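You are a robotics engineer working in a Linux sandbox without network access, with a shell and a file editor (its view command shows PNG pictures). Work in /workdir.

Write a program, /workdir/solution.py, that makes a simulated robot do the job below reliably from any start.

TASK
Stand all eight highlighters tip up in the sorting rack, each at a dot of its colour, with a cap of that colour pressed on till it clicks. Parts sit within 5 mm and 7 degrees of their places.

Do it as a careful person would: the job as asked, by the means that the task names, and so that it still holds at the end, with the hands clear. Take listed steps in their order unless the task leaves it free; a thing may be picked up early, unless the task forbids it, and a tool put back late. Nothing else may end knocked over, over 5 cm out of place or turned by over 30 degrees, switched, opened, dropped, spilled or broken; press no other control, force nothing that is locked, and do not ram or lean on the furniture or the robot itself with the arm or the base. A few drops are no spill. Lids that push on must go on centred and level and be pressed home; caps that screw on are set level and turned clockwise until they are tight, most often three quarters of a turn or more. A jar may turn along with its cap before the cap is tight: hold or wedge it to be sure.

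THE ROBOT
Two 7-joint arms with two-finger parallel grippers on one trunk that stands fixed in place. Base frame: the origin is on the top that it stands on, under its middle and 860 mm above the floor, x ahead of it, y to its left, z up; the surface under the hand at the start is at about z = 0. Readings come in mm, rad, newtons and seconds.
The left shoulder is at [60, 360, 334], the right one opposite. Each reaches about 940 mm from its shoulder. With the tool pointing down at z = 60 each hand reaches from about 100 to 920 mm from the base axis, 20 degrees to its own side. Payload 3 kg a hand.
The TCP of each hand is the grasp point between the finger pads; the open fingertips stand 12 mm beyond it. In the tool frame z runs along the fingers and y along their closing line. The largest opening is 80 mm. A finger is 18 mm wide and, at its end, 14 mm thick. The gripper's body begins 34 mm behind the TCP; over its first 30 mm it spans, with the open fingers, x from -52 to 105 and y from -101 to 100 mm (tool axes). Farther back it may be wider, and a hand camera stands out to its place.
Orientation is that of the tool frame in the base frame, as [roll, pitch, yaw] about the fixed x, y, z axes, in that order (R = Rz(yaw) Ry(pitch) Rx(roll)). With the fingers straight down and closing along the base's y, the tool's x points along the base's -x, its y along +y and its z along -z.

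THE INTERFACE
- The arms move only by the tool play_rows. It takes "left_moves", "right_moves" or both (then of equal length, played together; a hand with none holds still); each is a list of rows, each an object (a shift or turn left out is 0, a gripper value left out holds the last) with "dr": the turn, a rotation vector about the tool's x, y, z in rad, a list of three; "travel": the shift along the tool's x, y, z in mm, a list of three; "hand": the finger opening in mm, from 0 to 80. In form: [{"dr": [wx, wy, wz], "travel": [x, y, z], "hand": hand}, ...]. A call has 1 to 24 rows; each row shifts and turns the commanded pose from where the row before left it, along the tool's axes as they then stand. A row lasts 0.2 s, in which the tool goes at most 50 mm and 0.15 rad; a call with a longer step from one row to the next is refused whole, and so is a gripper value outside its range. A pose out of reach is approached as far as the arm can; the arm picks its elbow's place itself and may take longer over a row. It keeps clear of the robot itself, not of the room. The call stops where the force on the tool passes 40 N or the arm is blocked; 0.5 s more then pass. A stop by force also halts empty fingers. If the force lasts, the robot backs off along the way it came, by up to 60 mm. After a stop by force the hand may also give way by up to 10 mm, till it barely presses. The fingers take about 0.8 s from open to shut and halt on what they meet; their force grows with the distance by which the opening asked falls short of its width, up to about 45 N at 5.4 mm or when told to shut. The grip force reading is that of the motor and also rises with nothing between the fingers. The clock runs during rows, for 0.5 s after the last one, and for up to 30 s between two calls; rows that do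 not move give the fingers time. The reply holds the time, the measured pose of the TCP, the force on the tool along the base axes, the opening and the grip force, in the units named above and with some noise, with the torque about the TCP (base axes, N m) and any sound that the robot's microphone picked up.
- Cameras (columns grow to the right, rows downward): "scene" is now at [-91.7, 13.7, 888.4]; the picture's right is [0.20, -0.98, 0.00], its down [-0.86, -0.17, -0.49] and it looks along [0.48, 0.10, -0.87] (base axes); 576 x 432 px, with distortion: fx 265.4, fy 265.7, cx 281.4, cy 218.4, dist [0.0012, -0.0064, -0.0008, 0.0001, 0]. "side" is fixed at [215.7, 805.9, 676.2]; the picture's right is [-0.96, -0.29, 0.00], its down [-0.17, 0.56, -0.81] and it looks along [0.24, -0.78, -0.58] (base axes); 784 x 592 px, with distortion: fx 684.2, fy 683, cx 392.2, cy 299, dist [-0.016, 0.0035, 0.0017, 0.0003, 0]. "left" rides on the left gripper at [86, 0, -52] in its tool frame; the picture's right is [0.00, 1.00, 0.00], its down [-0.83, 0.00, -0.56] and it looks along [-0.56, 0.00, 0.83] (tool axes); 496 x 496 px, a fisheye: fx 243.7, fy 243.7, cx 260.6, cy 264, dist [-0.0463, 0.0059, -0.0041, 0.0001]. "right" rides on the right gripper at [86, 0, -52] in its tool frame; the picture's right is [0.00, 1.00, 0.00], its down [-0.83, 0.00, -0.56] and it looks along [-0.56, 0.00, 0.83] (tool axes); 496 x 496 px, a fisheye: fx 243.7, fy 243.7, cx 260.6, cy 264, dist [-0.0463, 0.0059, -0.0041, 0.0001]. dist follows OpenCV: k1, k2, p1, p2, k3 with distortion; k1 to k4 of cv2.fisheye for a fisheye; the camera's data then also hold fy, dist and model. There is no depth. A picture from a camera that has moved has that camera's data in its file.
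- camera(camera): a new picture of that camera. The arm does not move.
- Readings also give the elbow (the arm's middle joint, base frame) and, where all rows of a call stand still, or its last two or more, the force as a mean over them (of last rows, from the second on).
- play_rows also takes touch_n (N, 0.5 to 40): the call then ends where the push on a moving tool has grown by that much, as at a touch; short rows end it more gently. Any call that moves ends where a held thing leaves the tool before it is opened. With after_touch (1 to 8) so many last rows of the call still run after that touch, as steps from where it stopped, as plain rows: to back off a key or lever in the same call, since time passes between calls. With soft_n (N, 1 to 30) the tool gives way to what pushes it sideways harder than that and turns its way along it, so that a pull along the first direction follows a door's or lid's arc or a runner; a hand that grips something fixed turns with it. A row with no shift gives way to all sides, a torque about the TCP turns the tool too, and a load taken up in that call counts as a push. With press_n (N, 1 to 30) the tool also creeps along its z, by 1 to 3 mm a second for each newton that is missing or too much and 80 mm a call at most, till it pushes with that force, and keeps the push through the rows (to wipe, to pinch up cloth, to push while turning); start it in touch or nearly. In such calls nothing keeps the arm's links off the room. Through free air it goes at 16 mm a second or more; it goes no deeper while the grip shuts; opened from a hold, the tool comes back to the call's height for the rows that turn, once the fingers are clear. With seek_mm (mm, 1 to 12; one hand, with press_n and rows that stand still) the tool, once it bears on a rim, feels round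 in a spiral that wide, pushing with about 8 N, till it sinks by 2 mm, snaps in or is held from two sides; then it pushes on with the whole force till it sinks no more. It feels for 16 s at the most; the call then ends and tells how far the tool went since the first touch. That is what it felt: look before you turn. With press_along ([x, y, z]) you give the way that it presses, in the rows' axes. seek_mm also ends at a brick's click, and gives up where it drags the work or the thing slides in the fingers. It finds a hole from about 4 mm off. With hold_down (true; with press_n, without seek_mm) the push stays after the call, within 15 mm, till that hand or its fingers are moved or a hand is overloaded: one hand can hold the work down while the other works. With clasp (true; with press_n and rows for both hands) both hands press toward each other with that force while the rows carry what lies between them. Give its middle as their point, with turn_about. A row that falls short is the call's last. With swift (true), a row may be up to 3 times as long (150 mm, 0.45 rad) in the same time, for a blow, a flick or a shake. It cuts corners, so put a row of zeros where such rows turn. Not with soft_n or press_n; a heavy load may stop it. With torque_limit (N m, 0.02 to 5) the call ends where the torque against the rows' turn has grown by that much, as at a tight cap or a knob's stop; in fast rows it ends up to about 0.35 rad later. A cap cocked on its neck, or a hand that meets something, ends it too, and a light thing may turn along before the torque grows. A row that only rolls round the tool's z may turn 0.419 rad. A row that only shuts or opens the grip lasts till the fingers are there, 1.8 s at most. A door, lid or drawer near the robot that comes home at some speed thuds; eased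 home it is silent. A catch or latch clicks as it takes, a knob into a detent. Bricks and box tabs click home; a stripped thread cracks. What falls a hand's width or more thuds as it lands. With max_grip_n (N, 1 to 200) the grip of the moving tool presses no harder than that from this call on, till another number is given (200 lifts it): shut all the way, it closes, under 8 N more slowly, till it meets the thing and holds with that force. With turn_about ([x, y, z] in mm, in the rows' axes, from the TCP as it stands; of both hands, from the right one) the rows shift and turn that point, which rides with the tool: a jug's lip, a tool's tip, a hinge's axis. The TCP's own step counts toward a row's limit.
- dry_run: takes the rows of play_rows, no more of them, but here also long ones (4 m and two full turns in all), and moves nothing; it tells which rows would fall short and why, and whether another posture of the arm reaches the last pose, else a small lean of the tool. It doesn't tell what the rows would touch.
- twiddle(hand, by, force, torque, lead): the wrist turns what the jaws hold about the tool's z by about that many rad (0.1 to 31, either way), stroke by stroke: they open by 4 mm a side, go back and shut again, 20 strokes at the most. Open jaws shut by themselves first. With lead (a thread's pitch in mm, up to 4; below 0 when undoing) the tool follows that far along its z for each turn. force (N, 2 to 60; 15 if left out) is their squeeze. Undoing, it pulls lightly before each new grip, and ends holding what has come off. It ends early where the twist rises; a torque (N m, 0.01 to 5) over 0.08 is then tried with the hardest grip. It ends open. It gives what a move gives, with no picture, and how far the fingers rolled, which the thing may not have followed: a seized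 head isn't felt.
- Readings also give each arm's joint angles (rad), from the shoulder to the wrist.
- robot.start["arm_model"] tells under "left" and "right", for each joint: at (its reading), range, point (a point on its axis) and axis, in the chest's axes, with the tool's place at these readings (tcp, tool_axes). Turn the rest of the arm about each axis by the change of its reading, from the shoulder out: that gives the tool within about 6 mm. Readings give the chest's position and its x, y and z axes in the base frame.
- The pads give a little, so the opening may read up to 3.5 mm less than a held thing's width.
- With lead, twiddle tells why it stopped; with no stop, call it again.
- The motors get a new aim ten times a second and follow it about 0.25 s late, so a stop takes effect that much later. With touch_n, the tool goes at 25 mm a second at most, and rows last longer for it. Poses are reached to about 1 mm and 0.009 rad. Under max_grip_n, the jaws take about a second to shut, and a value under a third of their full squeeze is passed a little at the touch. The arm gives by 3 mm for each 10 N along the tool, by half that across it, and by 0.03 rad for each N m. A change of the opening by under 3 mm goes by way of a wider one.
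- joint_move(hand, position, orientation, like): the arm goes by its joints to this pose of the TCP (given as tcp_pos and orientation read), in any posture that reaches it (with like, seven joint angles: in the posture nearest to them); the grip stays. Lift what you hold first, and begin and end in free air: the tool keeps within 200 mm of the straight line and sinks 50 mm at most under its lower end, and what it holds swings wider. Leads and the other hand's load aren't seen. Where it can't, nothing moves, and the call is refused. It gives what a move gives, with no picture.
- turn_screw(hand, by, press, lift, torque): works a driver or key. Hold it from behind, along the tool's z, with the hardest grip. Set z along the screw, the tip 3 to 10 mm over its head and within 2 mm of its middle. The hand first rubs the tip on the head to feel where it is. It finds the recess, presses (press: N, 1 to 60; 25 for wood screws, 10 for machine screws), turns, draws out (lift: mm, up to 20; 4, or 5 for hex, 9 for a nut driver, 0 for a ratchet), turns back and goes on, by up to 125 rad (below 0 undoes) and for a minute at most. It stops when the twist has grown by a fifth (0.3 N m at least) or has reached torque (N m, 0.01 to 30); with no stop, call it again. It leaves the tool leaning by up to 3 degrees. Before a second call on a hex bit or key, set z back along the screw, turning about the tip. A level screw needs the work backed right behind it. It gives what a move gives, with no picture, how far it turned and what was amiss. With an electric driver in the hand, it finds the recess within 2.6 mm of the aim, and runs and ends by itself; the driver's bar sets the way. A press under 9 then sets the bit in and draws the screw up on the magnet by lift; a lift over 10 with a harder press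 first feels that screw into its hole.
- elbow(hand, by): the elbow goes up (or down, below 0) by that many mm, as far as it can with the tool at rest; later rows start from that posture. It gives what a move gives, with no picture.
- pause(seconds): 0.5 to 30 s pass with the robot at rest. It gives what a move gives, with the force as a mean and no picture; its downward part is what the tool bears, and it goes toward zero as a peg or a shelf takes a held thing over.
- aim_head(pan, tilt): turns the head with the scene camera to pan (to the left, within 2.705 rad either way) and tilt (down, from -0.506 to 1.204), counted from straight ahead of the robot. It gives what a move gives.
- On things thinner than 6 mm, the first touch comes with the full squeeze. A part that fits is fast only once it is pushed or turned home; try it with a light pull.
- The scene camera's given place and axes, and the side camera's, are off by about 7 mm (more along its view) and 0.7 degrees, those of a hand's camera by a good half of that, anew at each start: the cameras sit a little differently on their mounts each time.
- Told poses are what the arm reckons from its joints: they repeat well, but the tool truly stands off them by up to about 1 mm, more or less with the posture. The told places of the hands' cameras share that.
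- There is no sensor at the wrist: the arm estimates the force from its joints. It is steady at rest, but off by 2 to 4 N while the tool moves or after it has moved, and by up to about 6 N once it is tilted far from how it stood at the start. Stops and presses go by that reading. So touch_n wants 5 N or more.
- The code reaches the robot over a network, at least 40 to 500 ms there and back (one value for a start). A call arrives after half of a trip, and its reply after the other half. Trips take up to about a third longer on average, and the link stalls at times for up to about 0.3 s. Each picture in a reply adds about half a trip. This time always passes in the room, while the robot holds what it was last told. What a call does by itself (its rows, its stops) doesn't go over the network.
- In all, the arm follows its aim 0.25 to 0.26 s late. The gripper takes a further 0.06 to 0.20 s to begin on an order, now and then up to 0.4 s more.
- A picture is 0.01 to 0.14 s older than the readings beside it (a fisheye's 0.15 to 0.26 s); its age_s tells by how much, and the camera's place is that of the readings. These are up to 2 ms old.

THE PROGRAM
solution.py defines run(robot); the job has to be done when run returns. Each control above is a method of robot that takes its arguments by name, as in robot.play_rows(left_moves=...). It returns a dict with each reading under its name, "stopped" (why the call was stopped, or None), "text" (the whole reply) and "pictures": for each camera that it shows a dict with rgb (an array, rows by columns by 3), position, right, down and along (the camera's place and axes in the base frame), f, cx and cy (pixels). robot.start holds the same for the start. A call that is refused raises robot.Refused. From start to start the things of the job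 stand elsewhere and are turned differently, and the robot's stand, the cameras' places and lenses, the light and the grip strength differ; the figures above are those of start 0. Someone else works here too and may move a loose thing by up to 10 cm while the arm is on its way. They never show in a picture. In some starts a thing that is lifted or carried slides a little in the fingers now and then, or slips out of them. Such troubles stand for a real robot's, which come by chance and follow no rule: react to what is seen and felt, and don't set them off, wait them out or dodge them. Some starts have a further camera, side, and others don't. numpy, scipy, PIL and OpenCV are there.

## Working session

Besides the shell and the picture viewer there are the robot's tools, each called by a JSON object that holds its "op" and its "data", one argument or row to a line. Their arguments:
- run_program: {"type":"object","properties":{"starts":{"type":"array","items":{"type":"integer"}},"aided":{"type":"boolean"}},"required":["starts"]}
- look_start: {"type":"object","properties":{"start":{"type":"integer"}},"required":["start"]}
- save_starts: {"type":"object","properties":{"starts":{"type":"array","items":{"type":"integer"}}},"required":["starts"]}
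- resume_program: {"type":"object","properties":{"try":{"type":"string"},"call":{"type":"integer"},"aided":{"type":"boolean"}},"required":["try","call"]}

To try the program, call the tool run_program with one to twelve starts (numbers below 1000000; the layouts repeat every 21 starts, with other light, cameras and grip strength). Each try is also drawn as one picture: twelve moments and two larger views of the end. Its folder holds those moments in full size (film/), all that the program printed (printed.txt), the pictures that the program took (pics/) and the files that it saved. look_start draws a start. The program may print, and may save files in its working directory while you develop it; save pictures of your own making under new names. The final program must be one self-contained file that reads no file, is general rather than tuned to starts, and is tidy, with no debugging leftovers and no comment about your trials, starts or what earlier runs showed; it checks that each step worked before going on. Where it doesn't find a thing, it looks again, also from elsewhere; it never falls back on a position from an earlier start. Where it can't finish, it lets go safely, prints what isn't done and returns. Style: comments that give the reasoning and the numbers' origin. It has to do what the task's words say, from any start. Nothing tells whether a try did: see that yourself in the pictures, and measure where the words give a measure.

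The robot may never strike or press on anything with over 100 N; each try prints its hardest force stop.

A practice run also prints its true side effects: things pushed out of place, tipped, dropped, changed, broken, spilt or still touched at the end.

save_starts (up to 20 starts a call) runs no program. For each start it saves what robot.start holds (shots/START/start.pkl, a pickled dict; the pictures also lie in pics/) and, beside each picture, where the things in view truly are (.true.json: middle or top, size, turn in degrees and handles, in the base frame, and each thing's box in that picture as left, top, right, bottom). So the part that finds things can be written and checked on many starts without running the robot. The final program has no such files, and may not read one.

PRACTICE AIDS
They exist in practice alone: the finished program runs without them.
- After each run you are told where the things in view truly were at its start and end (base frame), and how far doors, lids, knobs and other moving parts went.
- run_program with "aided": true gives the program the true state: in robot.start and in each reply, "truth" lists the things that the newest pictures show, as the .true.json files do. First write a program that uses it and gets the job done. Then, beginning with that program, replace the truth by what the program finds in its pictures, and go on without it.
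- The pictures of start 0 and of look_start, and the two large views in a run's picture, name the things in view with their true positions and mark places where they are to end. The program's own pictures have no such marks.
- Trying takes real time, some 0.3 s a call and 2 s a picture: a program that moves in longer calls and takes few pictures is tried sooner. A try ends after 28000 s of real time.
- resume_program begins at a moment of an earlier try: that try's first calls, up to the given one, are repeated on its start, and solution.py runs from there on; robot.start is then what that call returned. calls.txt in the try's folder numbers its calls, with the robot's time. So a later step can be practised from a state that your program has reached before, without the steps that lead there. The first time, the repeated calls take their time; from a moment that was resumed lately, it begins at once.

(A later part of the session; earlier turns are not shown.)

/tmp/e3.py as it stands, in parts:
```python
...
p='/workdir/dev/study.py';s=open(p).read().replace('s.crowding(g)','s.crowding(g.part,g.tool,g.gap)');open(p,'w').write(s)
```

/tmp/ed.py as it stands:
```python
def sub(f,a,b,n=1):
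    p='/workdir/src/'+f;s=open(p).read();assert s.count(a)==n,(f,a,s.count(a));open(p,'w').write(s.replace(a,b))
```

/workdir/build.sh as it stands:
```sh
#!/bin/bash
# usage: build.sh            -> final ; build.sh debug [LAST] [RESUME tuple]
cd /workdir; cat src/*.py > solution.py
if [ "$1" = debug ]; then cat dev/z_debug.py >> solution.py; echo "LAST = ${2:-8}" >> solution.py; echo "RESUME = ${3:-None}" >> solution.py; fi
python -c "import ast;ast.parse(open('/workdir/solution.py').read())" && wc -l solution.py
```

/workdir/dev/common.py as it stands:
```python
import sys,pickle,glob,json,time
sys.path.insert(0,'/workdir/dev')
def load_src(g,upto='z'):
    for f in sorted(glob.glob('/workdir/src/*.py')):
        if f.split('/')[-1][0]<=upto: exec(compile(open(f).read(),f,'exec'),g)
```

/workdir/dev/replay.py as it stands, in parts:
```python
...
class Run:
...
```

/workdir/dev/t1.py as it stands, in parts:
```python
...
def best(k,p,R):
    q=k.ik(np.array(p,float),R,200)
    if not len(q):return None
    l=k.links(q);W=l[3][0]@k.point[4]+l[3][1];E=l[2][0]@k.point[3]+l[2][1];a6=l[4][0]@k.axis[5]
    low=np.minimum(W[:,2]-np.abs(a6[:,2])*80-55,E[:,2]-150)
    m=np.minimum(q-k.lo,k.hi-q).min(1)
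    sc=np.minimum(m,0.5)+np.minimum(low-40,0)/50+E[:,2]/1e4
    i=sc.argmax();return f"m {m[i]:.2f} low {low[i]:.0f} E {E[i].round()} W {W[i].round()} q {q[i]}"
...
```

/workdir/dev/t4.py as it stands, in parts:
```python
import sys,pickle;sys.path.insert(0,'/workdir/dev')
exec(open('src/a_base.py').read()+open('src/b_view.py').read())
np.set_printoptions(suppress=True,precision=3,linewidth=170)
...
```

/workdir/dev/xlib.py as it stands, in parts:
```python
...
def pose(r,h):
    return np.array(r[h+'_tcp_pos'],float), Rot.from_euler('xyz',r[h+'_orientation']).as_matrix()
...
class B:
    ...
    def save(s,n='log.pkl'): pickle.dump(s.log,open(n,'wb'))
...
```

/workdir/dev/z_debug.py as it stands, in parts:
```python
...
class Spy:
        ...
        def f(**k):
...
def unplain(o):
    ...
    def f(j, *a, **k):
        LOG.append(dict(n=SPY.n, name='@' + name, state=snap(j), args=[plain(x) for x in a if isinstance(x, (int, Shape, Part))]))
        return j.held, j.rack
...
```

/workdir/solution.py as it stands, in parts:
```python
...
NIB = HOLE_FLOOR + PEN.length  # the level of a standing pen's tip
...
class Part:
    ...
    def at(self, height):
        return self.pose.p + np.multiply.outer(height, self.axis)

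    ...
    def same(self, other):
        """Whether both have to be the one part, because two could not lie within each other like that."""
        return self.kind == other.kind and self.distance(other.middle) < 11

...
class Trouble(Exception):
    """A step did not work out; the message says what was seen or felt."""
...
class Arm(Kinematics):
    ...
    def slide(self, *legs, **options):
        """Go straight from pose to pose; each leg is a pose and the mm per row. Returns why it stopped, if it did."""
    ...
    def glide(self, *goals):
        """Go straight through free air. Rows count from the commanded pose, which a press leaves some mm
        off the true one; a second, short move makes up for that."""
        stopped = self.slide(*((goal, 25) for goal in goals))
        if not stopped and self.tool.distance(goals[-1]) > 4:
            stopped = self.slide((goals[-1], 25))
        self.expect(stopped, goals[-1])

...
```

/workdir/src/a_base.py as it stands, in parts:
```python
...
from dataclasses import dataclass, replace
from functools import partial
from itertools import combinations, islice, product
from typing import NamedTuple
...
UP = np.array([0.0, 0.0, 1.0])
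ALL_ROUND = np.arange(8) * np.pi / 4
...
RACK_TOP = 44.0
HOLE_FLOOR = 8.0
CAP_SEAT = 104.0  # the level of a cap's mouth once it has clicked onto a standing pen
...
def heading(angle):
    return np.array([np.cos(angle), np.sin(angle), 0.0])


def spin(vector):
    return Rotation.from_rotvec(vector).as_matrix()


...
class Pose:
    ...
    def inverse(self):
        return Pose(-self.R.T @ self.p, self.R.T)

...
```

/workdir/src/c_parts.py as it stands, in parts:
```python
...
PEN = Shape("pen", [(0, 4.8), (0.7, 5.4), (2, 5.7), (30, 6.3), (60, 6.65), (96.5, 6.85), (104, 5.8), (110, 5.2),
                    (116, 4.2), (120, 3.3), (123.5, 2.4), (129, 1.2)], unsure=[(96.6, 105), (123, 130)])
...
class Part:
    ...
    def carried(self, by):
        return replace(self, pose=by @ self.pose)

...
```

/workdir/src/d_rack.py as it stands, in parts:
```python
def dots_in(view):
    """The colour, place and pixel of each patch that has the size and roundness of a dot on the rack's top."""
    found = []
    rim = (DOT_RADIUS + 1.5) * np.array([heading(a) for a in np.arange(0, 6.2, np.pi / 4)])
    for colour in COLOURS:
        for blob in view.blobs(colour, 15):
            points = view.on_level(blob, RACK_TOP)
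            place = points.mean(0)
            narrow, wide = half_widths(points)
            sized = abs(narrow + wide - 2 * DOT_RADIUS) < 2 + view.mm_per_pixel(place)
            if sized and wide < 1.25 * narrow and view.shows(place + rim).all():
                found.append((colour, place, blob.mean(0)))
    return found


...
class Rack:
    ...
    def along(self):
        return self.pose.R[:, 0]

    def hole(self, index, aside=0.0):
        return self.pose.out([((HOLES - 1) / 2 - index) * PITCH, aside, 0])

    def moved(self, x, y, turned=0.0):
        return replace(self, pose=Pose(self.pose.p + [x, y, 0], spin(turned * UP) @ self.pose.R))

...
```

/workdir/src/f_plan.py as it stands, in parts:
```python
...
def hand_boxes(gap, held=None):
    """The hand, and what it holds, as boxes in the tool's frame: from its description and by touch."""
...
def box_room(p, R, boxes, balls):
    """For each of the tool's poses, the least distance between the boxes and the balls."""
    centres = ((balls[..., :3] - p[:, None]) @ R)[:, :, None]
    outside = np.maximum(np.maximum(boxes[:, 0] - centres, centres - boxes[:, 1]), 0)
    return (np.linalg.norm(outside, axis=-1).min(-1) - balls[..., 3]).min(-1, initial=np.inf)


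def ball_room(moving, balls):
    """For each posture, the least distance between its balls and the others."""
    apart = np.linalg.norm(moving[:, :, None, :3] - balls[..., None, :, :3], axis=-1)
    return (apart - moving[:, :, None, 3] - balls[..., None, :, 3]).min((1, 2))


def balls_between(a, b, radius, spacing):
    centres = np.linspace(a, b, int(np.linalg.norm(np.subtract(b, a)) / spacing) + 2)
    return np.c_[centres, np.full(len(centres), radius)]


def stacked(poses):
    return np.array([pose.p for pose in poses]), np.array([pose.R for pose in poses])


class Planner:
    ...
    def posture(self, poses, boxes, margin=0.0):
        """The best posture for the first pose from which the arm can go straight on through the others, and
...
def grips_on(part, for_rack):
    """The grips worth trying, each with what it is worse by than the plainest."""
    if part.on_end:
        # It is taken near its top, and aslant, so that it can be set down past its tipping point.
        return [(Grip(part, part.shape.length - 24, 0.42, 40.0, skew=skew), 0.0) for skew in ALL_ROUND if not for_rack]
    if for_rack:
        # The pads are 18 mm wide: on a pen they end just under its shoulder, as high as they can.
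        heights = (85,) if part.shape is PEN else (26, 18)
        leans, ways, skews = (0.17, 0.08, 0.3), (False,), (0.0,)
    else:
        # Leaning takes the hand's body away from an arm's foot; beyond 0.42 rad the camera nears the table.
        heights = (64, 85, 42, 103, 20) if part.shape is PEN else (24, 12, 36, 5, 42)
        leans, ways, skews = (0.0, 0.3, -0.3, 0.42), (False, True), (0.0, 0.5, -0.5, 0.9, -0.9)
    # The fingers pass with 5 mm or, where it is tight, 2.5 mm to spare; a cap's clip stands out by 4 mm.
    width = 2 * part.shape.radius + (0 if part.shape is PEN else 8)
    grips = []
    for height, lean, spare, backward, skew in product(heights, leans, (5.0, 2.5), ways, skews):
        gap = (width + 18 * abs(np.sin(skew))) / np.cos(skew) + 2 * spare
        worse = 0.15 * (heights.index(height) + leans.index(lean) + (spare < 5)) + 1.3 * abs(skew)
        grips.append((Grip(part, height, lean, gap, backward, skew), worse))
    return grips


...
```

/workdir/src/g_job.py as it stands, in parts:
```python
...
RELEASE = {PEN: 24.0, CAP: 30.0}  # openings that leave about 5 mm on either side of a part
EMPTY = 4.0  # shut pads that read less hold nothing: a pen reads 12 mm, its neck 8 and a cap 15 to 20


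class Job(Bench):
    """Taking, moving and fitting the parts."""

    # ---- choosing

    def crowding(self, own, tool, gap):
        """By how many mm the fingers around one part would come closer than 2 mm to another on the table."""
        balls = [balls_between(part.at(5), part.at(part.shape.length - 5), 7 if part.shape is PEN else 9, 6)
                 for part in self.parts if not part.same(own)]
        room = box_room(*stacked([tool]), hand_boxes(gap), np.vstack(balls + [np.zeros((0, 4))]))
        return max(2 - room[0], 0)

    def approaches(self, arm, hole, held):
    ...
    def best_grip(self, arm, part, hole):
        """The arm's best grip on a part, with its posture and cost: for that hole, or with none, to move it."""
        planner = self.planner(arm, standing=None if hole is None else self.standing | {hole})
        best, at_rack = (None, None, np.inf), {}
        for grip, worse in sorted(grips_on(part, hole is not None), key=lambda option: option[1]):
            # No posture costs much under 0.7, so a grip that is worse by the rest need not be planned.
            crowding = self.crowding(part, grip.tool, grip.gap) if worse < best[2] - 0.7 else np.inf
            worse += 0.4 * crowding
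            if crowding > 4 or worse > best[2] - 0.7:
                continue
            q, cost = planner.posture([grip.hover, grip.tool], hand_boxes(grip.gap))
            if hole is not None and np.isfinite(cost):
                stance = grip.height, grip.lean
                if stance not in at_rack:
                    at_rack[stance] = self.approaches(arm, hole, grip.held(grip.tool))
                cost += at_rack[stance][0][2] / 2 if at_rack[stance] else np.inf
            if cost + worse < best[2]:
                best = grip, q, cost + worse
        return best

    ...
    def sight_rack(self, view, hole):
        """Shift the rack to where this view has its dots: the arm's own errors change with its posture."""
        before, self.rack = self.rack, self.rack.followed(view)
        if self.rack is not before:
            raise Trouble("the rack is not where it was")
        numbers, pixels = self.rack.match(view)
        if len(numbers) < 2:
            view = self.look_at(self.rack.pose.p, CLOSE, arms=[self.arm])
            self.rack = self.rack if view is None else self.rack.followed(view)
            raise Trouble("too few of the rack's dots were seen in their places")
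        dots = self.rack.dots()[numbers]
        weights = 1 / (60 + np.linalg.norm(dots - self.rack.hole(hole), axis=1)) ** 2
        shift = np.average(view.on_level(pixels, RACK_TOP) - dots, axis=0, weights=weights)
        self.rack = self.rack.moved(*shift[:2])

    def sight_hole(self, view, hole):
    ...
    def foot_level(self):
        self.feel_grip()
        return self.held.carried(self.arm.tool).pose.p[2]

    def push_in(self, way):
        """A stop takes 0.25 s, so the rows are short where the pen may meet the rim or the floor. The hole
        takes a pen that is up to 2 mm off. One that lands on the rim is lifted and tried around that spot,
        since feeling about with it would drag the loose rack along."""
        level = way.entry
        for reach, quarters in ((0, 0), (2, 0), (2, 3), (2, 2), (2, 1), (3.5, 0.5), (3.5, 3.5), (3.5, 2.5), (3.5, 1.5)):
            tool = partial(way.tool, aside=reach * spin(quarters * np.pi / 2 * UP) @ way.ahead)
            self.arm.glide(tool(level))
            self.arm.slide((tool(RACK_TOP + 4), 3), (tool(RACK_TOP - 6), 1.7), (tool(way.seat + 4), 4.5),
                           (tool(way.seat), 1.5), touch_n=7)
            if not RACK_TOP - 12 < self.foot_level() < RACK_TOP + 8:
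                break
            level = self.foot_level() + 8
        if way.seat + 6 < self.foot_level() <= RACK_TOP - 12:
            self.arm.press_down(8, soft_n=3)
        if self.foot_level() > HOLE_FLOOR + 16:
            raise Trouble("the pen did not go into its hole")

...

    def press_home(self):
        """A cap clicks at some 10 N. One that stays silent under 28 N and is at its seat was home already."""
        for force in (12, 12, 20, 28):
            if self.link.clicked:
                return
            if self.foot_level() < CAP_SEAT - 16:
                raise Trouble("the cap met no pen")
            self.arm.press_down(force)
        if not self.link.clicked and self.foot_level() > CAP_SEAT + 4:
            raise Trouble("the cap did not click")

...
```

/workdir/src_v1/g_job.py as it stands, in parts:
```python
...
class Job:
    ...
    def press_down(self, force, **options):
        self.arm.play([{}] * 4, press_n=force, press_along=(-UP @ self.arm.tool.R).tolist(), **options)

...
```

```bash
cd /workdir && sed -n 1,100p runs/023_start116/printed.txt; python dev/t52.py 023_start116 0 480 2>&1 | tail -80
```

```text
[7 8s] rack found
[22 34s] cal True right [86.6, -1.5, -50.1] [-0.4, -0.3, 0.2] rack [516.1, -120.1] -45.0
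[39 60s] cal True left [89.9, -1.5, -54.2] [-0.1, 0.3, -0.2] rack [516.4, -120.2] -45.0
[39 60s] search ['rp', 'yp', 'gp', 'pp', 'rc', 'yc', 'gc', 'pc']
[51 77s] surveyed 16 parts
faults {9: 'wait', 10: 'move', 3: 'carry', 4: 'move'}
[51 77s] purple pen r [402, 25] h85 l0.17 g24
[74 114s] purple cap r [307, 44] h26 l0.08 g34
[94 151s] yellow pen l [184, -27] h85 l0.3 g24
   rack [-2.5, -1.0] 13
[116 189s] yellow cap l [235, -218] h26 l0.17 g34
[127 207s] *** DROP carry yellow cap [373.0, -199.9, 131.7]
  heard 128 thud
    odd: []
Hole 2: (injected) the thing left the hand
[129 210s] recover
[134 216s] yellow cap r [221, 107] h26 l0.08 g34
   rack [3.5, 0.7] 4
   foot [2.2, -0.5, 131.7] F [-1.4, -1.5, 2.5]  stopped in row 11 (right hand): the force on the tool change
Hole 2: the cap did not go over the nib
[153 250s] recover
   foot [2.4, -0.3, 130.7] F [-0.1, -1.8, 2.5]  stopped in row 11 (right hand): the force on the tool change
Hole 2: the cap did not go over the nib
[160 263s] recover
[161 264s] lay down yellow cap
[175 286s] inspect [1] [1]
[175 286s] yellow cap r [284, 45] h26 l0.17 g34
[195 318s] *** MOVED record red pen [304.1, -106.0] [388.0, -126.5]
[195 318s] *** MOVED record red pen [295.1, 113.1] [245.4, 39.3]
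[195 318s] yellow cap r [484, -281] h24 l0.0 g34 B
[206 335s] lay down yellow cap
[214 350s] red pen l [388, -126] h85 l0.17 g24
Hole 3: the red pen does not lie as it was seen before
[219 359s] recover
[226 371s] inspect [2] [0]
[226 371s] red pen r [309, 130] h85 l0.08 g24
   foot [-0.2, 0.5, 43.2] F [0.0, -0.6, 0.9]  stopped in row 10 (right hand): the force on the tool change
   foot [1.5, -1.0, 44.8] F [-0.4, -0.8, 1.0]  stopped in row 7 (right hand): the force on the tool changed
   foot [-1.0, -0.7, 43.1] F [0.3, 0.5, 2.0]  stopped in row 7 (right hand): the force on the tool changed
[253 415s] red cap r [169, 162] h26 l0.08 g29
[274 451s] green pen l [108, -83] h85 l0.17 g24
[296 487s] green cap l [237, -20] h26 l0.17 g34
[315 524s] yellow pen r [275, 207] h85 l0.08 g24
   rack [1.9, 2.5] 12
   foot [-0.5, 0.2, 41.9] F [-0.5, -1.5, 1.6]  stopped in row 10 (right hand): the force on the tool change
   foot [2.1, -0.2, 43.5] F [-1.2, -1.3, 0.2]  stopped in row 6 (right hand): the force on the tool changed
[341 568s] yellow cap r [280, 88] h26 l0.17 g34
[353 589s] *** DROP wait yellow cap [349.9, -78.1, 187.9]
  heard 354 thud
    odd: [('cap', [354.0, -85.0, 24.0], 0)]
Hole 5: (injected) the thing left the hand
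[355 592s] recover
[362 602s] inspect [4] [1]
[362 602s] search ['yc']
[383 632s] yellow cap r [354, -82] h24.0 l0.42 g40 k5.497787143782138
[394 649s] lay down yellow cap
[401 662s] yellow cap r [282, -14] h26 l0.17 g34
   held d[1.1, 0.2, 0.4] a0.9 sh0.56 gap15.0 err[0.4, -0.4, -1.4]
  REFUSED 412 joint_move it found no way there; nothing moved
   held d[0.8, -0.0, -2.6] a3.9 sh0.59 gap15.0 err[2.7, -0.1, -2.8]
   foot [-3.0, 1.6, 139.1] F [0.1, -1.3, -1.6]  stopped in row 7 (right hand): the force on the tool changed
Hole 5: the cap did not go over the nib
[418 691s] recover
[434 714s] inspect [4] [2]
[434 714s] *** MOVED record green pen [198.8, 69.4] [223.7, 83.1]
[434 714s] green pen r [224, 83] h85 l0.17 g24
Hole 6: the green pen does not lie as it was seen before
[438 720s] recover
[443 730s] green pen r [200, 69] h85 l0.3 g24
[462 765s] green cap r [210, 179] h26 l0.08 g34
[483 802s] purple pen l [284, -134] h103 l0.0 g35 k0.5 B
   held d[-0.7, 6.4, 7.6] a6.9 sh0.92 gap12.6 err[-0.0, 0.6, -0.4]
[495 819s] lay down purple pen
[503 833s] purple pen r [270, 0] h85 l0.17 g24
  REFUSED 516 joint_move it found no way there; nothing moved
   foot [-0.2, -0.6, 41.9] F [-0.6, 0.4, -0.4]  stopped in row 11 (right hand): the force on the tool change
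   foot [1.4, -0.4, 43.3] F [0.1, -0.5, 0.6]  stopped in row 6 (right hand): the force on the tool changed
[530 879s] search ['pc']
[543 902s] red pen l [82, -20] h103 l0.42 g55 k0.9
  stopped 551 play_rows stopped in row 4 (left hand): the held thing left the tool; the commanded pose is now the measured one
Hole 7: stopped in row 4 (left hand): the held thing left the tool; the commanded pose is now the measured one
[551 918s] recover
[557 929s] purple cap l [-80, -89] h24 l0.42 g34 B
Hole 7: no free way was found for the left arm
[560 938s] recover
On the way to a viewpoint: no free way was found for the left arm
[561 945s] purple cap l [-80, -89] h12 l0.3 g47 k-0.5 B
Hole 7: no free way was found for the left arm
[563 954s] recover
On the way to a viewpoint: no free way was found for the left arm
[564 961s] purple cap l [-80, -89] h12 l0.3 g71 k-0.9 B
Hole 7: no free way was found for the left arm
[566 971s] recover
On the way to a viewpoint: no free way was found for the left arm
[567 978s] purple cap l [-80, -89] h42 l0.42 g47 k-0.5 B
Hole 7: no free way was found for the left arm
[569 987s] recover
On the way to a viewpoint: no free way was found for the left arm
[570 994s] purple cap l [-80, -89] h24 l0.42 g34 B
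Hole 7: no free way was found for the left arm
68 right 0 ahead [ 0.7  -0.71 -0.  ] cam [544.98 -19.54 247.56] 
   hole [ 602.   -204.87   44.  ] nib None true pen [574.0, -52.0, 130.0] 1 
   held mid [ 601.74 -204.64   73.27] foot [ 601.87 -204.6     8.77] true [600.0, -205.0, 72.0] -45.0 1 gap 12.2
   dots [5 4 3 2 9 7 0 1] [-0.46  0.24 -0.08  0.32 -0.19 -0.05  0.22 -0.12 -1.11  0.81 -0.78  0.57  0.4  -0.06  0.16 -0.31]
88 right 0 ahead [ 0.71 -0.71 -0.  ] cam [ 411.53 -144.97  275.41] 
   hole [ 602.99 -202.94   44.  ] nib [ 603.09 -203.45  136.5 ] true pen [600.0, -205.0, 72.0] 0 
   held mid [ 603.2  -202.7   127.65] foot [ 603.06 -202.69  103.65] true [600.0, -205.0, 128.0] -46.0 0 gap 19.3
   dots [2 0] [-0.13  0.29  0.08 -0.19]
110 left 1 ahead [ 1.   -0.08 -0.  ] cam [ 414.95 -253.2   255.6 ] 
   hole [ 576.44 -179.84   44.  ] nib None true pen [601.0, -205.0, 72.0] 0 
   held mid [ 576.66 -180.19   73.6 ] foot [ 576.73 -179.99    9.1 ] true [576.0, -180.0, 73.0] 73.0 0 gap 12.4
   dots [ 4  5 14  2  3  8  9  6  7 10 11  1 12] [ 0.14  0.02 -0.03  0.06 -0.35  0.25 -0.07  0.07  0.14 -0.18 -0.16  0.18 -0.2   0.04  0.06 -0.08  0.07 -0.02 -0.2  -0.06 -0.25 -0.24  0.04  0.09 -0.2   0.14]
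151 right 1 ahead [ 0.71 -0.7  -0.  ] cam [ 387.79 -120.94  274.77] 
   hole [ 579.9  -179.16   44.  ] nib [ 581.54 -179.86  136.94] true pen [577.0, -180.0, 72.0] 0 
   held mid [ 582.07 -179.7   155.69] foot [ 582.08 -179.68  131.69] true [579.0, -182.0, 154.0] -47.0 0 gap 19.3
   dots [4 2 3 1] [ 0.04  0.18  0.27  0.2  -0.18 -0.22 -0.18 -0.15]
158 right 1 ahead [ 0.71 -0.71 -0.  ] cam [ 390.32 -119.81  274.53] 
   hole [ 578.48 -179.17   44.  ] nib [ 580.5  -179.82  137.02] true pen [577.0, -180.0, 72.0] 0 
   held mid [ 580.98 -179.5   154.66] foot [ 580.89 -179.47  130.66] true [579.0, -182.0, 154.0] -47.0 1 gap 19.3
   dots [4 2 3 1] [-0.13  0.14  0.02  0.11 -0.1  -0.17  0.25 -0.05]
189 right 1 ahead [ 0.71 -0.71 -0.  ] cam [524.92   0.68 281.25] 
   hole [ 576.62 -179.71   44.  ] nib [ 577.36 -180.3   136.66] true pen [577.0, -180.0, 72.0] 0 
   held mid [ 577.64 -179.22  128.43] foot [ 577.73 -179.27  104.43] true [576.0, -181.0, 128.0] -50.0 0 gap 19.2
   dots [5 2 3 7 0] [-0.13  0.02  0.14 -0.06  0.04 -0.01 -0.22  0.03 -0.01  0.08]
241 right 2 ahead [ 0.71 -0.71 -0.  ] cam [366.26 -93.11 240.59] 
   hole [ 554.74 -155.04   44.  ] nib None true pen [577.0, -180.0, 72.0] 0 
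   held mid [ 554.67 -154.27  107.68] foot [ 554.58 -154.51   43.18] true [554.0, -155.0, 107.0] -141.0 1 gap 12.4
   dots [ 4  5  2  3  8  9  6  7 10  1] [ 0.2   0.09 -0.04 -0.16  0.59 -0.24  0.09 -0.23 -0.27  0.34 -0.57  0.19 -0.07  0.13 -0.29 -0.11 -0.54  0.54  0.19  0.08]
268 right 2 ahead [ 0.71 -0.71 -0.  ] cam [492.97  32.01 274.69] 
   hole [ 554.28 -156.16   44.  ] nib [ 553.91 -156.5   136.97] true pen [552.0, -156.0, 72.0] 0 
   held mid [ 554.88 -155.68  129.61] foot [ 554.91 -155.6   105.61] true [552.0, -158.0, 128.0] -46.0 0 gap 19.2
   dots [5 4 2 7 0] [-0.06  0.08  0.02 -0.03  0.18 -0.08 -0.4   0.25  0.5  -0.45]
290 left 3 ahead [ 1.   -0.08 -0.  ] cam [ 353.03 -206.6   251.13] 
   hole [ 528.37 -132.28   44.  ] nib None true pen [553.0, -157.0, 72.0] 0 
   held mid [ 528.48 -131.62   72.35] foot [ 528.41 -131.69    7.85] true [528.0, -131.0, 74.0] 81.0 0 gap 12.4
   dots [ 5 14 15  3  8  9  6  7 10 11  1 12 13] [-0.16 -0.13 -0.03  0.23 -0.13  0.15  0.15 -0.43  0.17  0.32 -0.15 -0.15  0.12  0.09  0.07 -0.11 -0.14  0.15 -0.12 -0.04  0.07 -0.12  0.02  0.18 -0.22  0.12]
309 left 3 ahead [ 0.09 -1.   -0.  ] cam [601.67  46.71 285.69] 
   hole [ 528.2  -132.54   44.  ] nib [ 529.11 -131.61  136.22] true pen [529.0, -132.0, 72.0] 0 
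   held mid [ 529.6  -132.26  126.57] foot [ 529.6  -132.34  102.57] true [527.0, -132.0, 128.0] -90.0 1 gap 19.3
   dots [ 4 15 14  2  9  8  6 11 10  0 13 12] [ 0.2  -0.24 -0.55  0.15 -0.57  0.22  0.25  0.18  0.24  0.28  0.14 -0.12 -0.04 -0.11 -0.32 -0.18  0.02  0.22  0.2  -0.41 -0.41  0.28 -0.37  0.2 ]
331 right 4 ahead [ 0.91 -0.42 -0.  ] cam [ 306.69 -114.07  240.84] 
   hole [ 506.07 -105.98   44.  ] nib None true pen [529.0, -133.0, 72.0] 0 
   held mid [ 505.68 -105.57  106.44] foot [ 505.57 -105.82   41.94] true [504.0, -106.0, 107.0] -25.0 1 gap 12.2
   dots [ 5 14 15  3  8  9  7 10 11  1 12 13] [ 0.63 -0.49 -0.43  0.47 -0.85  0.06  0.85 -0.21  0.2   0.27 -0.02 -0.21  0.08 -0.19  0.07  0.27 -0.16 -0.13  0.33 -0.29 -0.42  0.43 -0.55 -0.07]
416 right 4 ahead [ 0.7  -0.71 -0.  ] cam [327.59 -50.66 279.47] 
   hole [ 507.12 -107.12   44.  ] nib [ 504.88 -106.86  136.62] true pen [504.0, -109.0, 72.0] 0 
   held mid [ 504.18 -105.54  163.07] foot [ 504.09 -105.47  139.07] true [503.0, -104.0, 160.0] -163.0 5 gap 15.0
   dots [ 5  3  8  9  7 10 11  1 12] [ 0.34 -0.26  0.67 -0.58  0.28 -0.11 -0.29  0.16 -0.15 -0.14 -0.02  0.25 -0.24  0.1   1.02 -0.81 -0.5   0.51]
422 right 4 ahead [ 0.71 -0.7  -0.  ] cam [459.22  70.75 281.08] 
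   hole [ 504.92 -108.07   44.  ] nib [ 505.03 -108.86  136.66] true pen [504.0, -109.0, 72.0] 0 
   held mid [ 505.71 -108.11  129.84] foot [ 505.72 -107.99  105.84] true [505.0, -107.0, 128.0] -163.0 1 gap 15.0
   dots [ 4  2  8  9  6 11 10  0 13] [ 0.31  0.12  0.54 -0.21  0.01 -0.08 -0.01  0.05  0.01 -0.25 -0.27  0.16 -0.05  0.19  0.61 -0.56 -0.38  0.17]
456 right 5 ahead [ 0.7  -0.71 -0.  ] cam [436.93  92.39 250.49] 
   hole [481.11 -83.99  44.  ] nib None true pen [504.0, -109.0, 72.0] 0 
   held mid [481.18 -83.53  73.21] foot [481.09 -83.48   8.71] true [480.0, -84.0, 72.0] 32.0 1 gap 12.4
   dots [ 4 15 14  2  8  9  6 10 11  0 12 13] [ 0.35 -0.17 -0.37  0.29 -0.25  0.23  0.44 -0.48  0.06 -0.13 -0.04 -0.25  0.51 -0.35  0.09 -0.02 -0.11  0.2   0.71 -0.78  0.05  0.14 -0.35  0.2 ]
477 right 5 ahead [ 0.71 -0.7  -0.  ] cam [419.5  103.56 275.12] 
   hole [481.3  -83.78  44.  ] nib [481.38 -84.14 136.47] true pen [481.0, -85.0, 72.0] 0 
   held mid [482.3  -82.92 128.48] foot [482.34 -82.81 104.48] true [480.0, -85.0, 128.0] -45.0 0 gap 19.2
   dots [ 4  8  6 10 11  0 13] [ 0.24 -0.19  0.07 -0.01  0.34 -0.37 -0.    0.11 -0.13  0.    0.62 -0.13 -0.26  0.14]
```

```bash
cd /workdir && cat dev/replay.py; ls runs; cat > dev/t53.py <<'E'
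from replay import *
import glob,os
rows=[]
for d in sorted(glob.glob('/workdir/runs/0*')):
    name=os.path.basename(d)
    if int(name[:3])<12 or not os.path.exists(d+'/log.pkl'): continue
    try: R=Run(name)
    except Exception as e: print(name,e); continue
    L=R.log
    if not L[0]['reply'].get('truth'): continue
    cal=None
    for i,e in enumerate(L):
        if e['name']=='@fill' and cal is None: cal=unplain(e['state']['rack'])
        if e['name']=='@sight_hole' and e['state']['held'] is not None and cal is not None:
            st={k:unplain(e['state'][k]) for k in('rack','held','done')};h=e['state']['arm'];hole=e['args'][0]
            if st['held'].shape is not PEN: continue
            nx=[f for f in L[i+1:i+6] if 'reply' in f]
            k=next((n for n,f in enumerate(nx) if f['name']=='play_rows' and 'touch_n' in f['args']),None)
            if not k: continue
            r=nx[k-1]['reply']
            if not r.get('truth'): continue
            T=Pose(np.array(r[h+'_tcp_pos']),Rotation.from_euler('xyz',r[h+'_orientation']).as_matrix());p=st['held'].carried(T)
            tc=min(r['truth'],key=lambda t:np.linalg.norm(np.array(t['centre'])-p.middle))
            eh=(p.middle-tc['centre'])[:2];s=(st['rack'].hole(hole)-cal.hole(hole))[:2]
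            landed=st['held'].carried(Pose(np.array(nx[k]['reply'][h+'_tcp_pos']),T.R)).pose.p[2]>32
            if np.linalg.norm(eh)<6 and np.linalg.norm(s)<6: rows.append((int(name[:3]),*eh,*s,landed,hole,h=='left'))
rows=np.array(rows,float);np.save('dev/t53.npy',rows);print(len(rows),'landed',rows[:,5].mean())
e,s=rows[:,1:3],rows[:,3:5]
print('rms e',np.sqrt((e**2).mean(0)),'rms s',np.sqrt((s**2).mean(0)),'mean',e.mean(0),s.mean(0),'slope',(e*s).sum()/(s*s).sum())
for k in(0,.3,.5,.7,1): m=np.linalg.norm(k*s-e,axis=1);print(k,np.sqrt((m**2).mean()),np.percentile(m,[50,90,99]))
m=np.linalg.norm(s-e,axis=1)
for a,b in((0,.7),(.7,1.2),(1.2,1.8),(1.8,2.5),(2.5,9)): u=(m>=a)&(m<b);print(a,b,u.sum(),rows[u,5].mean())
E
python dev/t53.py
```

```text
from common import *
load_src(globals())
np.set_printoptions(suppress=True,precision=2,linewidth=170)
src=open('/workdir/dev/z_debug.py').read();exec(src[src.index('def plain'):src.index('def snap')])
class Run:
    def __init__(s,name):
        s.dir=name if name.startswith('runs') else glob.glob(f'/workdir/runs/{name}*')[0];s.log=pickle.load(open(s.dir+'/log.pkl','rb'))
        s.cams=[e for e in s.log if e['name']=='camera'];s.files=sorted((f for f in glob.glob(s.dir+'/pics/*.png') if not f.split('/')[-1].startswith('000_')),key=lambda f:int(f.split('/')[-1].split('_')[0]))
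    def now(s,n): return [e['reply'] for e in s.log if e['n']<=n and 'reply' in e and e['name']!='camera'][-1]
    def state(s,n):
        c=[e for e in s.log if 'state' in e];a=[e for e in c if e['n']>=n];st=(a[0] if a else c[-1])['state']
        return {k:(unplain(v) if k not in('rests','arm','placed') else v) for k,v in st.items()}
    def view(s,n):
        i=[e['n'] for e in s.cams].index(n);e=s.cams[i];h=e['args']['camera'];r=s.now(n);pic=dict(e['reply']['pics'][h],rgb=cv2.imread(s.files[i])[...,::-1])
        T=Pose(np.array(r[h+'_tcp_pos']),Rotation.from_euler('xyz',r[h+'_orientation']).as_matrix())
        v=View(pic,T,s.state(n)['mounts'][h=='left'],r[h+'_finger_gap']);v.raw=np.ascontiguousarray(pic['rgb']);v.truth=e['reply'].get('truth');v.hand=h;return v
    def marks(s,name): return [e['n'] for e in s.log if e['name']=='@'+name]
def draw(v,parts,k=1,sl=np.s_[0:496,0:496],gain=1.2):
    im=np.clip(cv2.resize(v.raw[sl],None,fx=k,fy=k,interpolation=cv2.INTER_CUBIC)*float(gain),0,255).astype('u1')
    P=lambda q:tuple(((q-[sl[1].start,sl[0].start]+.5)*k).astype(int).tolist())
    for p in parts:
        pts,px,n,_=outline(v,p);seen=v.shows(p.pose.out(pts))&p.shape.sure(pts[:,0]);off=edge_offsets(v,p.colour,px,n,3)
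        for q,s,o in zip(px,seen,off): cv2.circle(im,P(q),int(k>2),(0,255,255) if s and abs(o)<1 else (255,0,0) if s else (0,0,255),-1)
    return im,P
def sheet(ims,nc,f='view/a.png'):
    ims=list(ims)
    while len(ims)%nc: ims.append(np.zeros_like(ims[0]))
    cv2.imwrite('/workdir/'+f,np.vstack([np.hstack(ims[i:i+nc]) for i in range(0,len(ims),nc)])[...,::-1])
if __name__=='__main__':
    R=Run(sys.argv[1]);ns=eval(sys.argv[2]);k=float(sys.argv[3]);ims=[]
    sl=eval(sys.argv[5]) if len(sys.argv)>5 else np.s_[0:496,0:496]
    for n in ns:
        n=min((e['n'] for e in R.cams),key=lambda m:abs(m-n));v=R.view(n);st=R.state(n+.5)
        im,P=draw(v,[st['held'].carried(v.tool)] if st['held'] else [],k,sl)
        for c,p,px in dots_in(v): cv2.drawMarker(im,P(px),(0,0,0),0,5)
        cv2.putText(im,str(n),(3,18),0,.6,(255,255,0),1);ims.append(im)
    sheet(ims,int(sys.argv[4]))
003_start0
004_start0
005_start0
006_start0
007_start0
008_start0
009_start0
010_start0
011_start0
012_start11
012_start6
013_start0
014_start13
015_start13
016_start13
017_start27
017_start32
017_start43
017_start73
018_start1051
018_start2111
018_start3155
018_start4217
019_start10502
019_start21003
019_start31504
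019_start42007
019_start52508
019_start63009
019_start73512
019_start84013
020_start14
020_start15
020_start16
020_start18
020_start19
020_start20
021_start10
021_start14
022_start10
022_start14
023_start106
023_start108
023_start111
023_start116
023_start118
023_start121
132 landed 0.16666666666666666
rms e [0.5  0.73] rms s [0.97 0.68] mean [ 0.21 -0.3 ] [ 0.33 -0.25] slope 0.2609033421453666
0 0.8832701110855655 [0.75 1.3  2.08]
0.3 0.8289309520547421 [0.64 1.31 1.62]
0.5 0.8745975924038302 [0.66 1.29 2.23]
0.7 0.9770220141263867 [0.69 1.46 2.53]
1 1.2036526995649985 [0.83 1.7  3.39]
0 0.7 52 0.09615384615384616
0.7 1.2 41 0.0975609756097561
1.2 1.8 28 0.32142857142857145
1.8 2.5 7 0.2857142857142857
2.5 9 4 0.5
```

```bash
cd /workdir && grep -h "foot \[" runs/0{17,18,19,20,21,22,23}*/printed.txt | awk -F'[][,]' '{print int($4)}' | sort -n | uniq -c | tr '\n' ';'; echo; grep -c "did not go over" runs/0{17,18,19,20,21,22,23}*/printed.txt | grep -v ":0"
```

```text
      2 26;      2 39;      5 40;     19 41;     10 42;     16 43;      3 44;      1 51;      1 58;      1 59;      1 74;      1 75;      1 77;      1 102;      1 103;      1 130;      1 131;      1 139;
runs/023_start116/printed.txt:3
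```

```bash
cd /workdir && rm -rf src_v4 && cp -r src src_v4 && cat > /tmp/e1.py <<'E'
import sys; sys.path.insert(0,'/tmp')
from ed import sub
sub('f_plan.py','(64, 85, 42, 103, 20)','(64, 85, 42, 95, 20)')
sub('g_job.py','''    def crowding(self, own, tool, gap):
        """By how many mm the fingers around one part would come closer than 2 mm to another on the table."""
        balls = [balls_between(part.at(5), part.at(part.shape.length - 5), 7 if part.shape is PEN else 9, 6)
                 for part in self.parts if not part.same(own)]
        room = box_room(*stacked([tool]), hand_boxes(gap), np.vstack(balls + [np.zeros((0, 4))]))
        return max(2 - room[0], 0)
''','''    def around(self, own):
        """The other parts on the table, as balls."""
        return np.vstack([np.zeros((0, 4))] + [part_balls(part) for part in self.parts if not part.same(own)])

    def crowding(self, own, tool, gap):
        """By how many mm the fingers around one part would come closer than 2 mm to another on the table."""
        return max(2 - box_room(*stacked([tool]), hand_boxes(gap), self.around(own))[0], 0)

    def strikes(self, grip):
        """Whether the part would bat another one, or the rack, as the closing pads whip it round."""
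        pivot = Pose(grip.part.at(grip.height), np.eye(3))
        swept = [part_balls(grip.part.carried(Pose(pivot.p, spin(angle * UP)) @ pivot.inverse()))
                 for angle in np.linspace(0, 1.2 * grip.skew, 12)]
        room = ball_room(np.array(swept), np.vstack([self.around(grip.part), self.rack.balls()]))
        return room.min() < min(room[0] - 0.5, 3)
''')
sub('g_job.py','''            if crowding > 4 or worse > best[2] - 0.7:
''','''            if crowding > 4 or worse > best[2] - 0.7 or self.strikes(grip):
''')
sub('f_plan.py','''def stacked(poses):''','''def part_balls(part):
    """A cap's balls are a little wider than it is, for its clip."""
    return balls_between(part.at(5), part.at(part.shape.length - 5), 7 if part.shape is PEN else 9, 6)


def stacked(poses):''')
sub('g_job.py','''EMPTY = 4.0  # shut pads that read less hold nothing: a pen reads 12 mm, its neck 8 and a cap 15 to 20
''','''EMPTY = 4.0  # shut pads that read less hold nothing: a pen reads 12 mm, its neck 8 and a cap 15 to 20
# A hole takes a pen, and a cap a nib, that is up to 2 mm off; these spots (mm out, quarter turns) cover 5 mm.
HOPS = ((0, 0), (2, 0), (2, 3), (2, 2), (2, 1), (3.5, 0.5), (3.5, 3.5), (3.5, 2.5), (3.5, 1.5))


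def discounted(shift):
    """Of a shift that one view shows, about half, up to 1.5 mm, is the arm's own error in that posture."""
    return shift * max(0.5, 1 - 1.5 / (np.linalg.norm(shift) + 1e-9))
''')
sub('g_job.py','''        """Shift the rack to where this view has its dots: the arm's own errors change with its posture."""''',
'''        """Shift the rack to where this view has its dots: it stands loose, and gives a little to each part."""''')
sub('g_job.py','''        self.rack = self.rack.moved(*shift[:2])
''','''        self.rack = self.rack.moved(*discounted(shift[:2]))
''')
s=open('/workdir/src/g_job.py').read()
a=s.index('    def push_in(self, way):');b=s.index('    def press_home(self):')
s=s[:a]+'''    def lower(self, way, rim, legs, lean=0.0):
        """Lower the held part by touch from level to level, and tell whether it met anything.

        A stop takes 0.25 s, so the legs have few mm per row where it may. A part that lands on the rim is lifted
        and tried around that spot, since feeling about with it would drag the loose rack along.
        """
        def tool(level, aside):
            return way.tool(level, aside + lean * (min(level, rim) - RACK_TOP))

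        start = way.entry
        for reach, quarters in HOPS:
            hop = reach * spin(quarters * np.pi / 2 * UP) @ way.ahead
            self.arm.glide(tool(start, hop))
            touched = self.arm.slide(*((tool(level, hop), step) for level, step in legs), touch_n=7)
            if not rim - 12 < self.foot_level() < rim + 8:
                break
            start = max(self.foot_level(), rim) + 8
        return touched

    def push_in(self, way):
        self.lower(way, RACK_TOP, ((RACK_TOP + 4, 3), (RACK_TOP - 6, 1.7), (way.seat + 4, 4.5), (way.seat, 1.5)))
        if way.seat + 6 < self.foot_level() <= RACK_TOP - 12:
            self.arm.press_down(8, soft_n=3)
        if self.foot_level() > HOLE_FLOOR + 16:
            raise Trouble("the pen did not go into its hole")

    def put_over(self, way, pen):
        """The cap follows the pen's axis from the nib down; the cone of the pen's neck centres it."""
        lean = discounted((pen.at(PEN.length) - way.hole) * [1, 1, 0]) / (NIB - RACK_TOP)
        self.link.clicked = False
        touched = self.lower(way, NIB, ((NIB + 5, 3.1), (NIB - 7, 2.5), (CAP_SEAT + 5, 4.1), (CAP_SEAT - 8, 1.5)), lean)
        if self.foot_level() > NIB - 12 or not (touched or self.link.clicked):
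            raise Trouble("the cap did not go over the nib")

'''+s[b:]
open('/workdir/src/g_job.py','w').write(s)
sub('a_base.py','from functools import partial\n','')
sub('d_rack.py','np.array([heading(a) for a in np.arange(0, 6.2, np.pi / 4)])','np.array([heading(angle) for angle in ALL_ROUND])')
E
python /tmp/e1.py && ./build.sh && awk 'length>120' solution.py; grep -n partial solution.py; (python dev/study.py "range(0,21,2)" > /tmp/s0.txt 2>&1 & python dev/study.py "range(1,21,2)" > /tmp/s1.txt 2>&1; wait); cat /tmp/s0.txt /tmp/s1.txt | cut -c1-260
```

```text
1662 solution.py
0 16 ..... xx....... 21s jm75 ppL|pcL|ypL|ycL|rpL|rcL|gpR|gcR|ypR|ycL|gpR|gcL|ppL|pcR|rpR|rcR B RELAY|rcR
2 16 ..... ......... 22s jm77 ppL|pcL|ypL|ycL|rpL|rcL|gpR|gcR|ypR|ycL|ppL l0.0 RELAY|gpR|gcL|ppL|pcR|rpR|rcR B RELAY|rcR
4 16 ..... ......... 19s jm82 ppL|pcR|ypR|ycL|rpL|rcL|gpR|gcR|ypL|ycL|gpR|gcL|ppL|pcL|rpL|rcR
6 16 ..... ......... 34s jm96 ppR|pcR|ypR|ycR l0.0 k0.5 B RELAY|ycR|rpR|rcR cr4|gpR|gcR|ypL|ycL l-0.3 k0.5 B RELAY|ycR|gpR RELAY|gpR|gcL|ppR|pcR k0.5 RELAY|pcR|rpL|rcR B RELAY|rcL
8 16 ..... ......... 17s jm78 ppL|pcL|ypL|ycL|rpL|rcL|gpR|gcR|ypR|ycL|gpR|gcL|ppL|pcR|rpR|rcR
10 16 ..... xx....... 27s jm90 ppR|pcR|ypR|ycR|rpR|rcR|gpR|gcR|ypL|ycR k-0.5 B RELAY|ycR|gpR|gcL|ppR|pcR k0.5 RELAY|pcR|rpL|rcR l0.42 B RELAY|rcL
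12 16 ..... ......... 22s jm80 ppL|pcL|ypL|ycL|rpL|rcL|gpR|gcR|ypR|ycR|gpR|gcL|ppL|pcR|rpL|rcR B RELAY|rcR
14 16 ..... ......... 23s jm78 ppL|pcL|ypL|ycL|rpL|rcL|gpR|gcR|ypR|ycL|gpR RELAY|gpR|gcL|ppR|pcR|rpR|rcR
16 16 ..... xx....... 24s jm75 ppL|pcL|ypL|ycL|rpL|rcL|gpR|gcR|ypR|ycR cr2|ppR l0.0 RELAY|gpR|gcL|ppL|pcR|rpR|rcR l0.0 B RELAY|rcR
18 16 ..... ......... 23s jm81 ppL|pcL|ypL|ycL|rpR|rcR|gpR|gcR|ypR|ycL cr3|ppL l-0.3 RELAY|gpR|gcL|ppR|pcR|rpL|rcL
20 16 ..... xx....... 23s jm73 ppL|pcL|ypL|ycL|rpL|rcL|gpR|gcR|ypR|ycL|gpR|gcL|ppR|pcR|rpR|rcR B RELAY|rcR
1 16 ..... ......... 27s jm82 ppR|pcL|ypL|ycL|rpL|rcL|gpR|gcR|ypR|ycR|ppR l0.0 RELAY|gpR k0.5 RELAY|gpR|gcL|ppL|pcR|rpR|rcR B RELAY|rcR
3 16 ..... ......... 19s jm78 ppL|pcL|ypL|ycL|rpL|rcL|gpR|gcL|ypR|ycL cr2|gpR|gcR|ppL|pcR|rpR|rcR
5 16 ..... .x....... 20s jm72 ppL|pcL|ypL|ycL|rpL|rcL|gpR|gcR|ypR|ycR|gpR|gcL|ppR|pcR|rpR|rcR B RELAY|rcR
7 16 ..... xx....... 21s jm77 ppL|pcL|ypL|ycL|rpL|rcL|gpR|gcR|ypR|ycL|ppL l-0.3 B RELAY|gpR|gcL|ppL|pcR|rpR|rcR B RELAY|rcR
9 16 ..... xx....... 19s jm75 ppL|pcL|ypL|ycL|rpL|rcL|gpR|gcR|ypR|ycL|gpR|gcL|ppL|pcR|rpR|rcR
11 16 ..... ......... 20s jm93 ppL|pcR|ypL|ycL|rpL|rcR cr3|gpL|gcL|ypR|ycR|gpR|gcR|ppL|pcL|rpR|rcR l0.0 B RELAY|rcR
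13 16 ..... ......... 33s jm93 ppR|pcR|ypR|ycR|rpL|rcR|gpR|gcR|ypL|ycR|gpR|gcL|ppR|pcR k0.5 RELAY|pcR|rpR l0.0 B RELAY|rpL|rcR l0.42 B RELAY|rcL
15 16 ..... xx....... 23s jm77 ppL|pcL|ypL|ycL|rpL|rcL|gpR|gcL|ypR|ycL|gpR|gcR|ppL|pcR|rpR|rcR B RELAY|rcR
17 16 ..... ......... 25s jm82 ppR|pcL|ypL|ycL|rpL|rcL|gpR|gcR|ypR|ycL|ppL l0.0 RELAY|gpR|gcL|ppR|pcR|rpR|rcR B RELAY|rcR
19 16 ..... ......... 20s jm78 ppL|pcR|ypR|ycR|rpR|rcR|gpR|gcR|ypL|ycL|gpR|gcL|ppL|pcL|rpL|rcL
```

```bash
cd /workdir && ./build.sh debug && cat dev/z_faults.py >> solution.py && tail -3 solution.py
```

```text
1788 solution.py
entry_fault('push_in'); entry_fault('put_over')
SEED = 0; NFAULTS = 4; KINDS = ['lift', 'carry', 'carry', 'wait', 'entry', 'move', 'rack']
MAXCALLS = 1100
```

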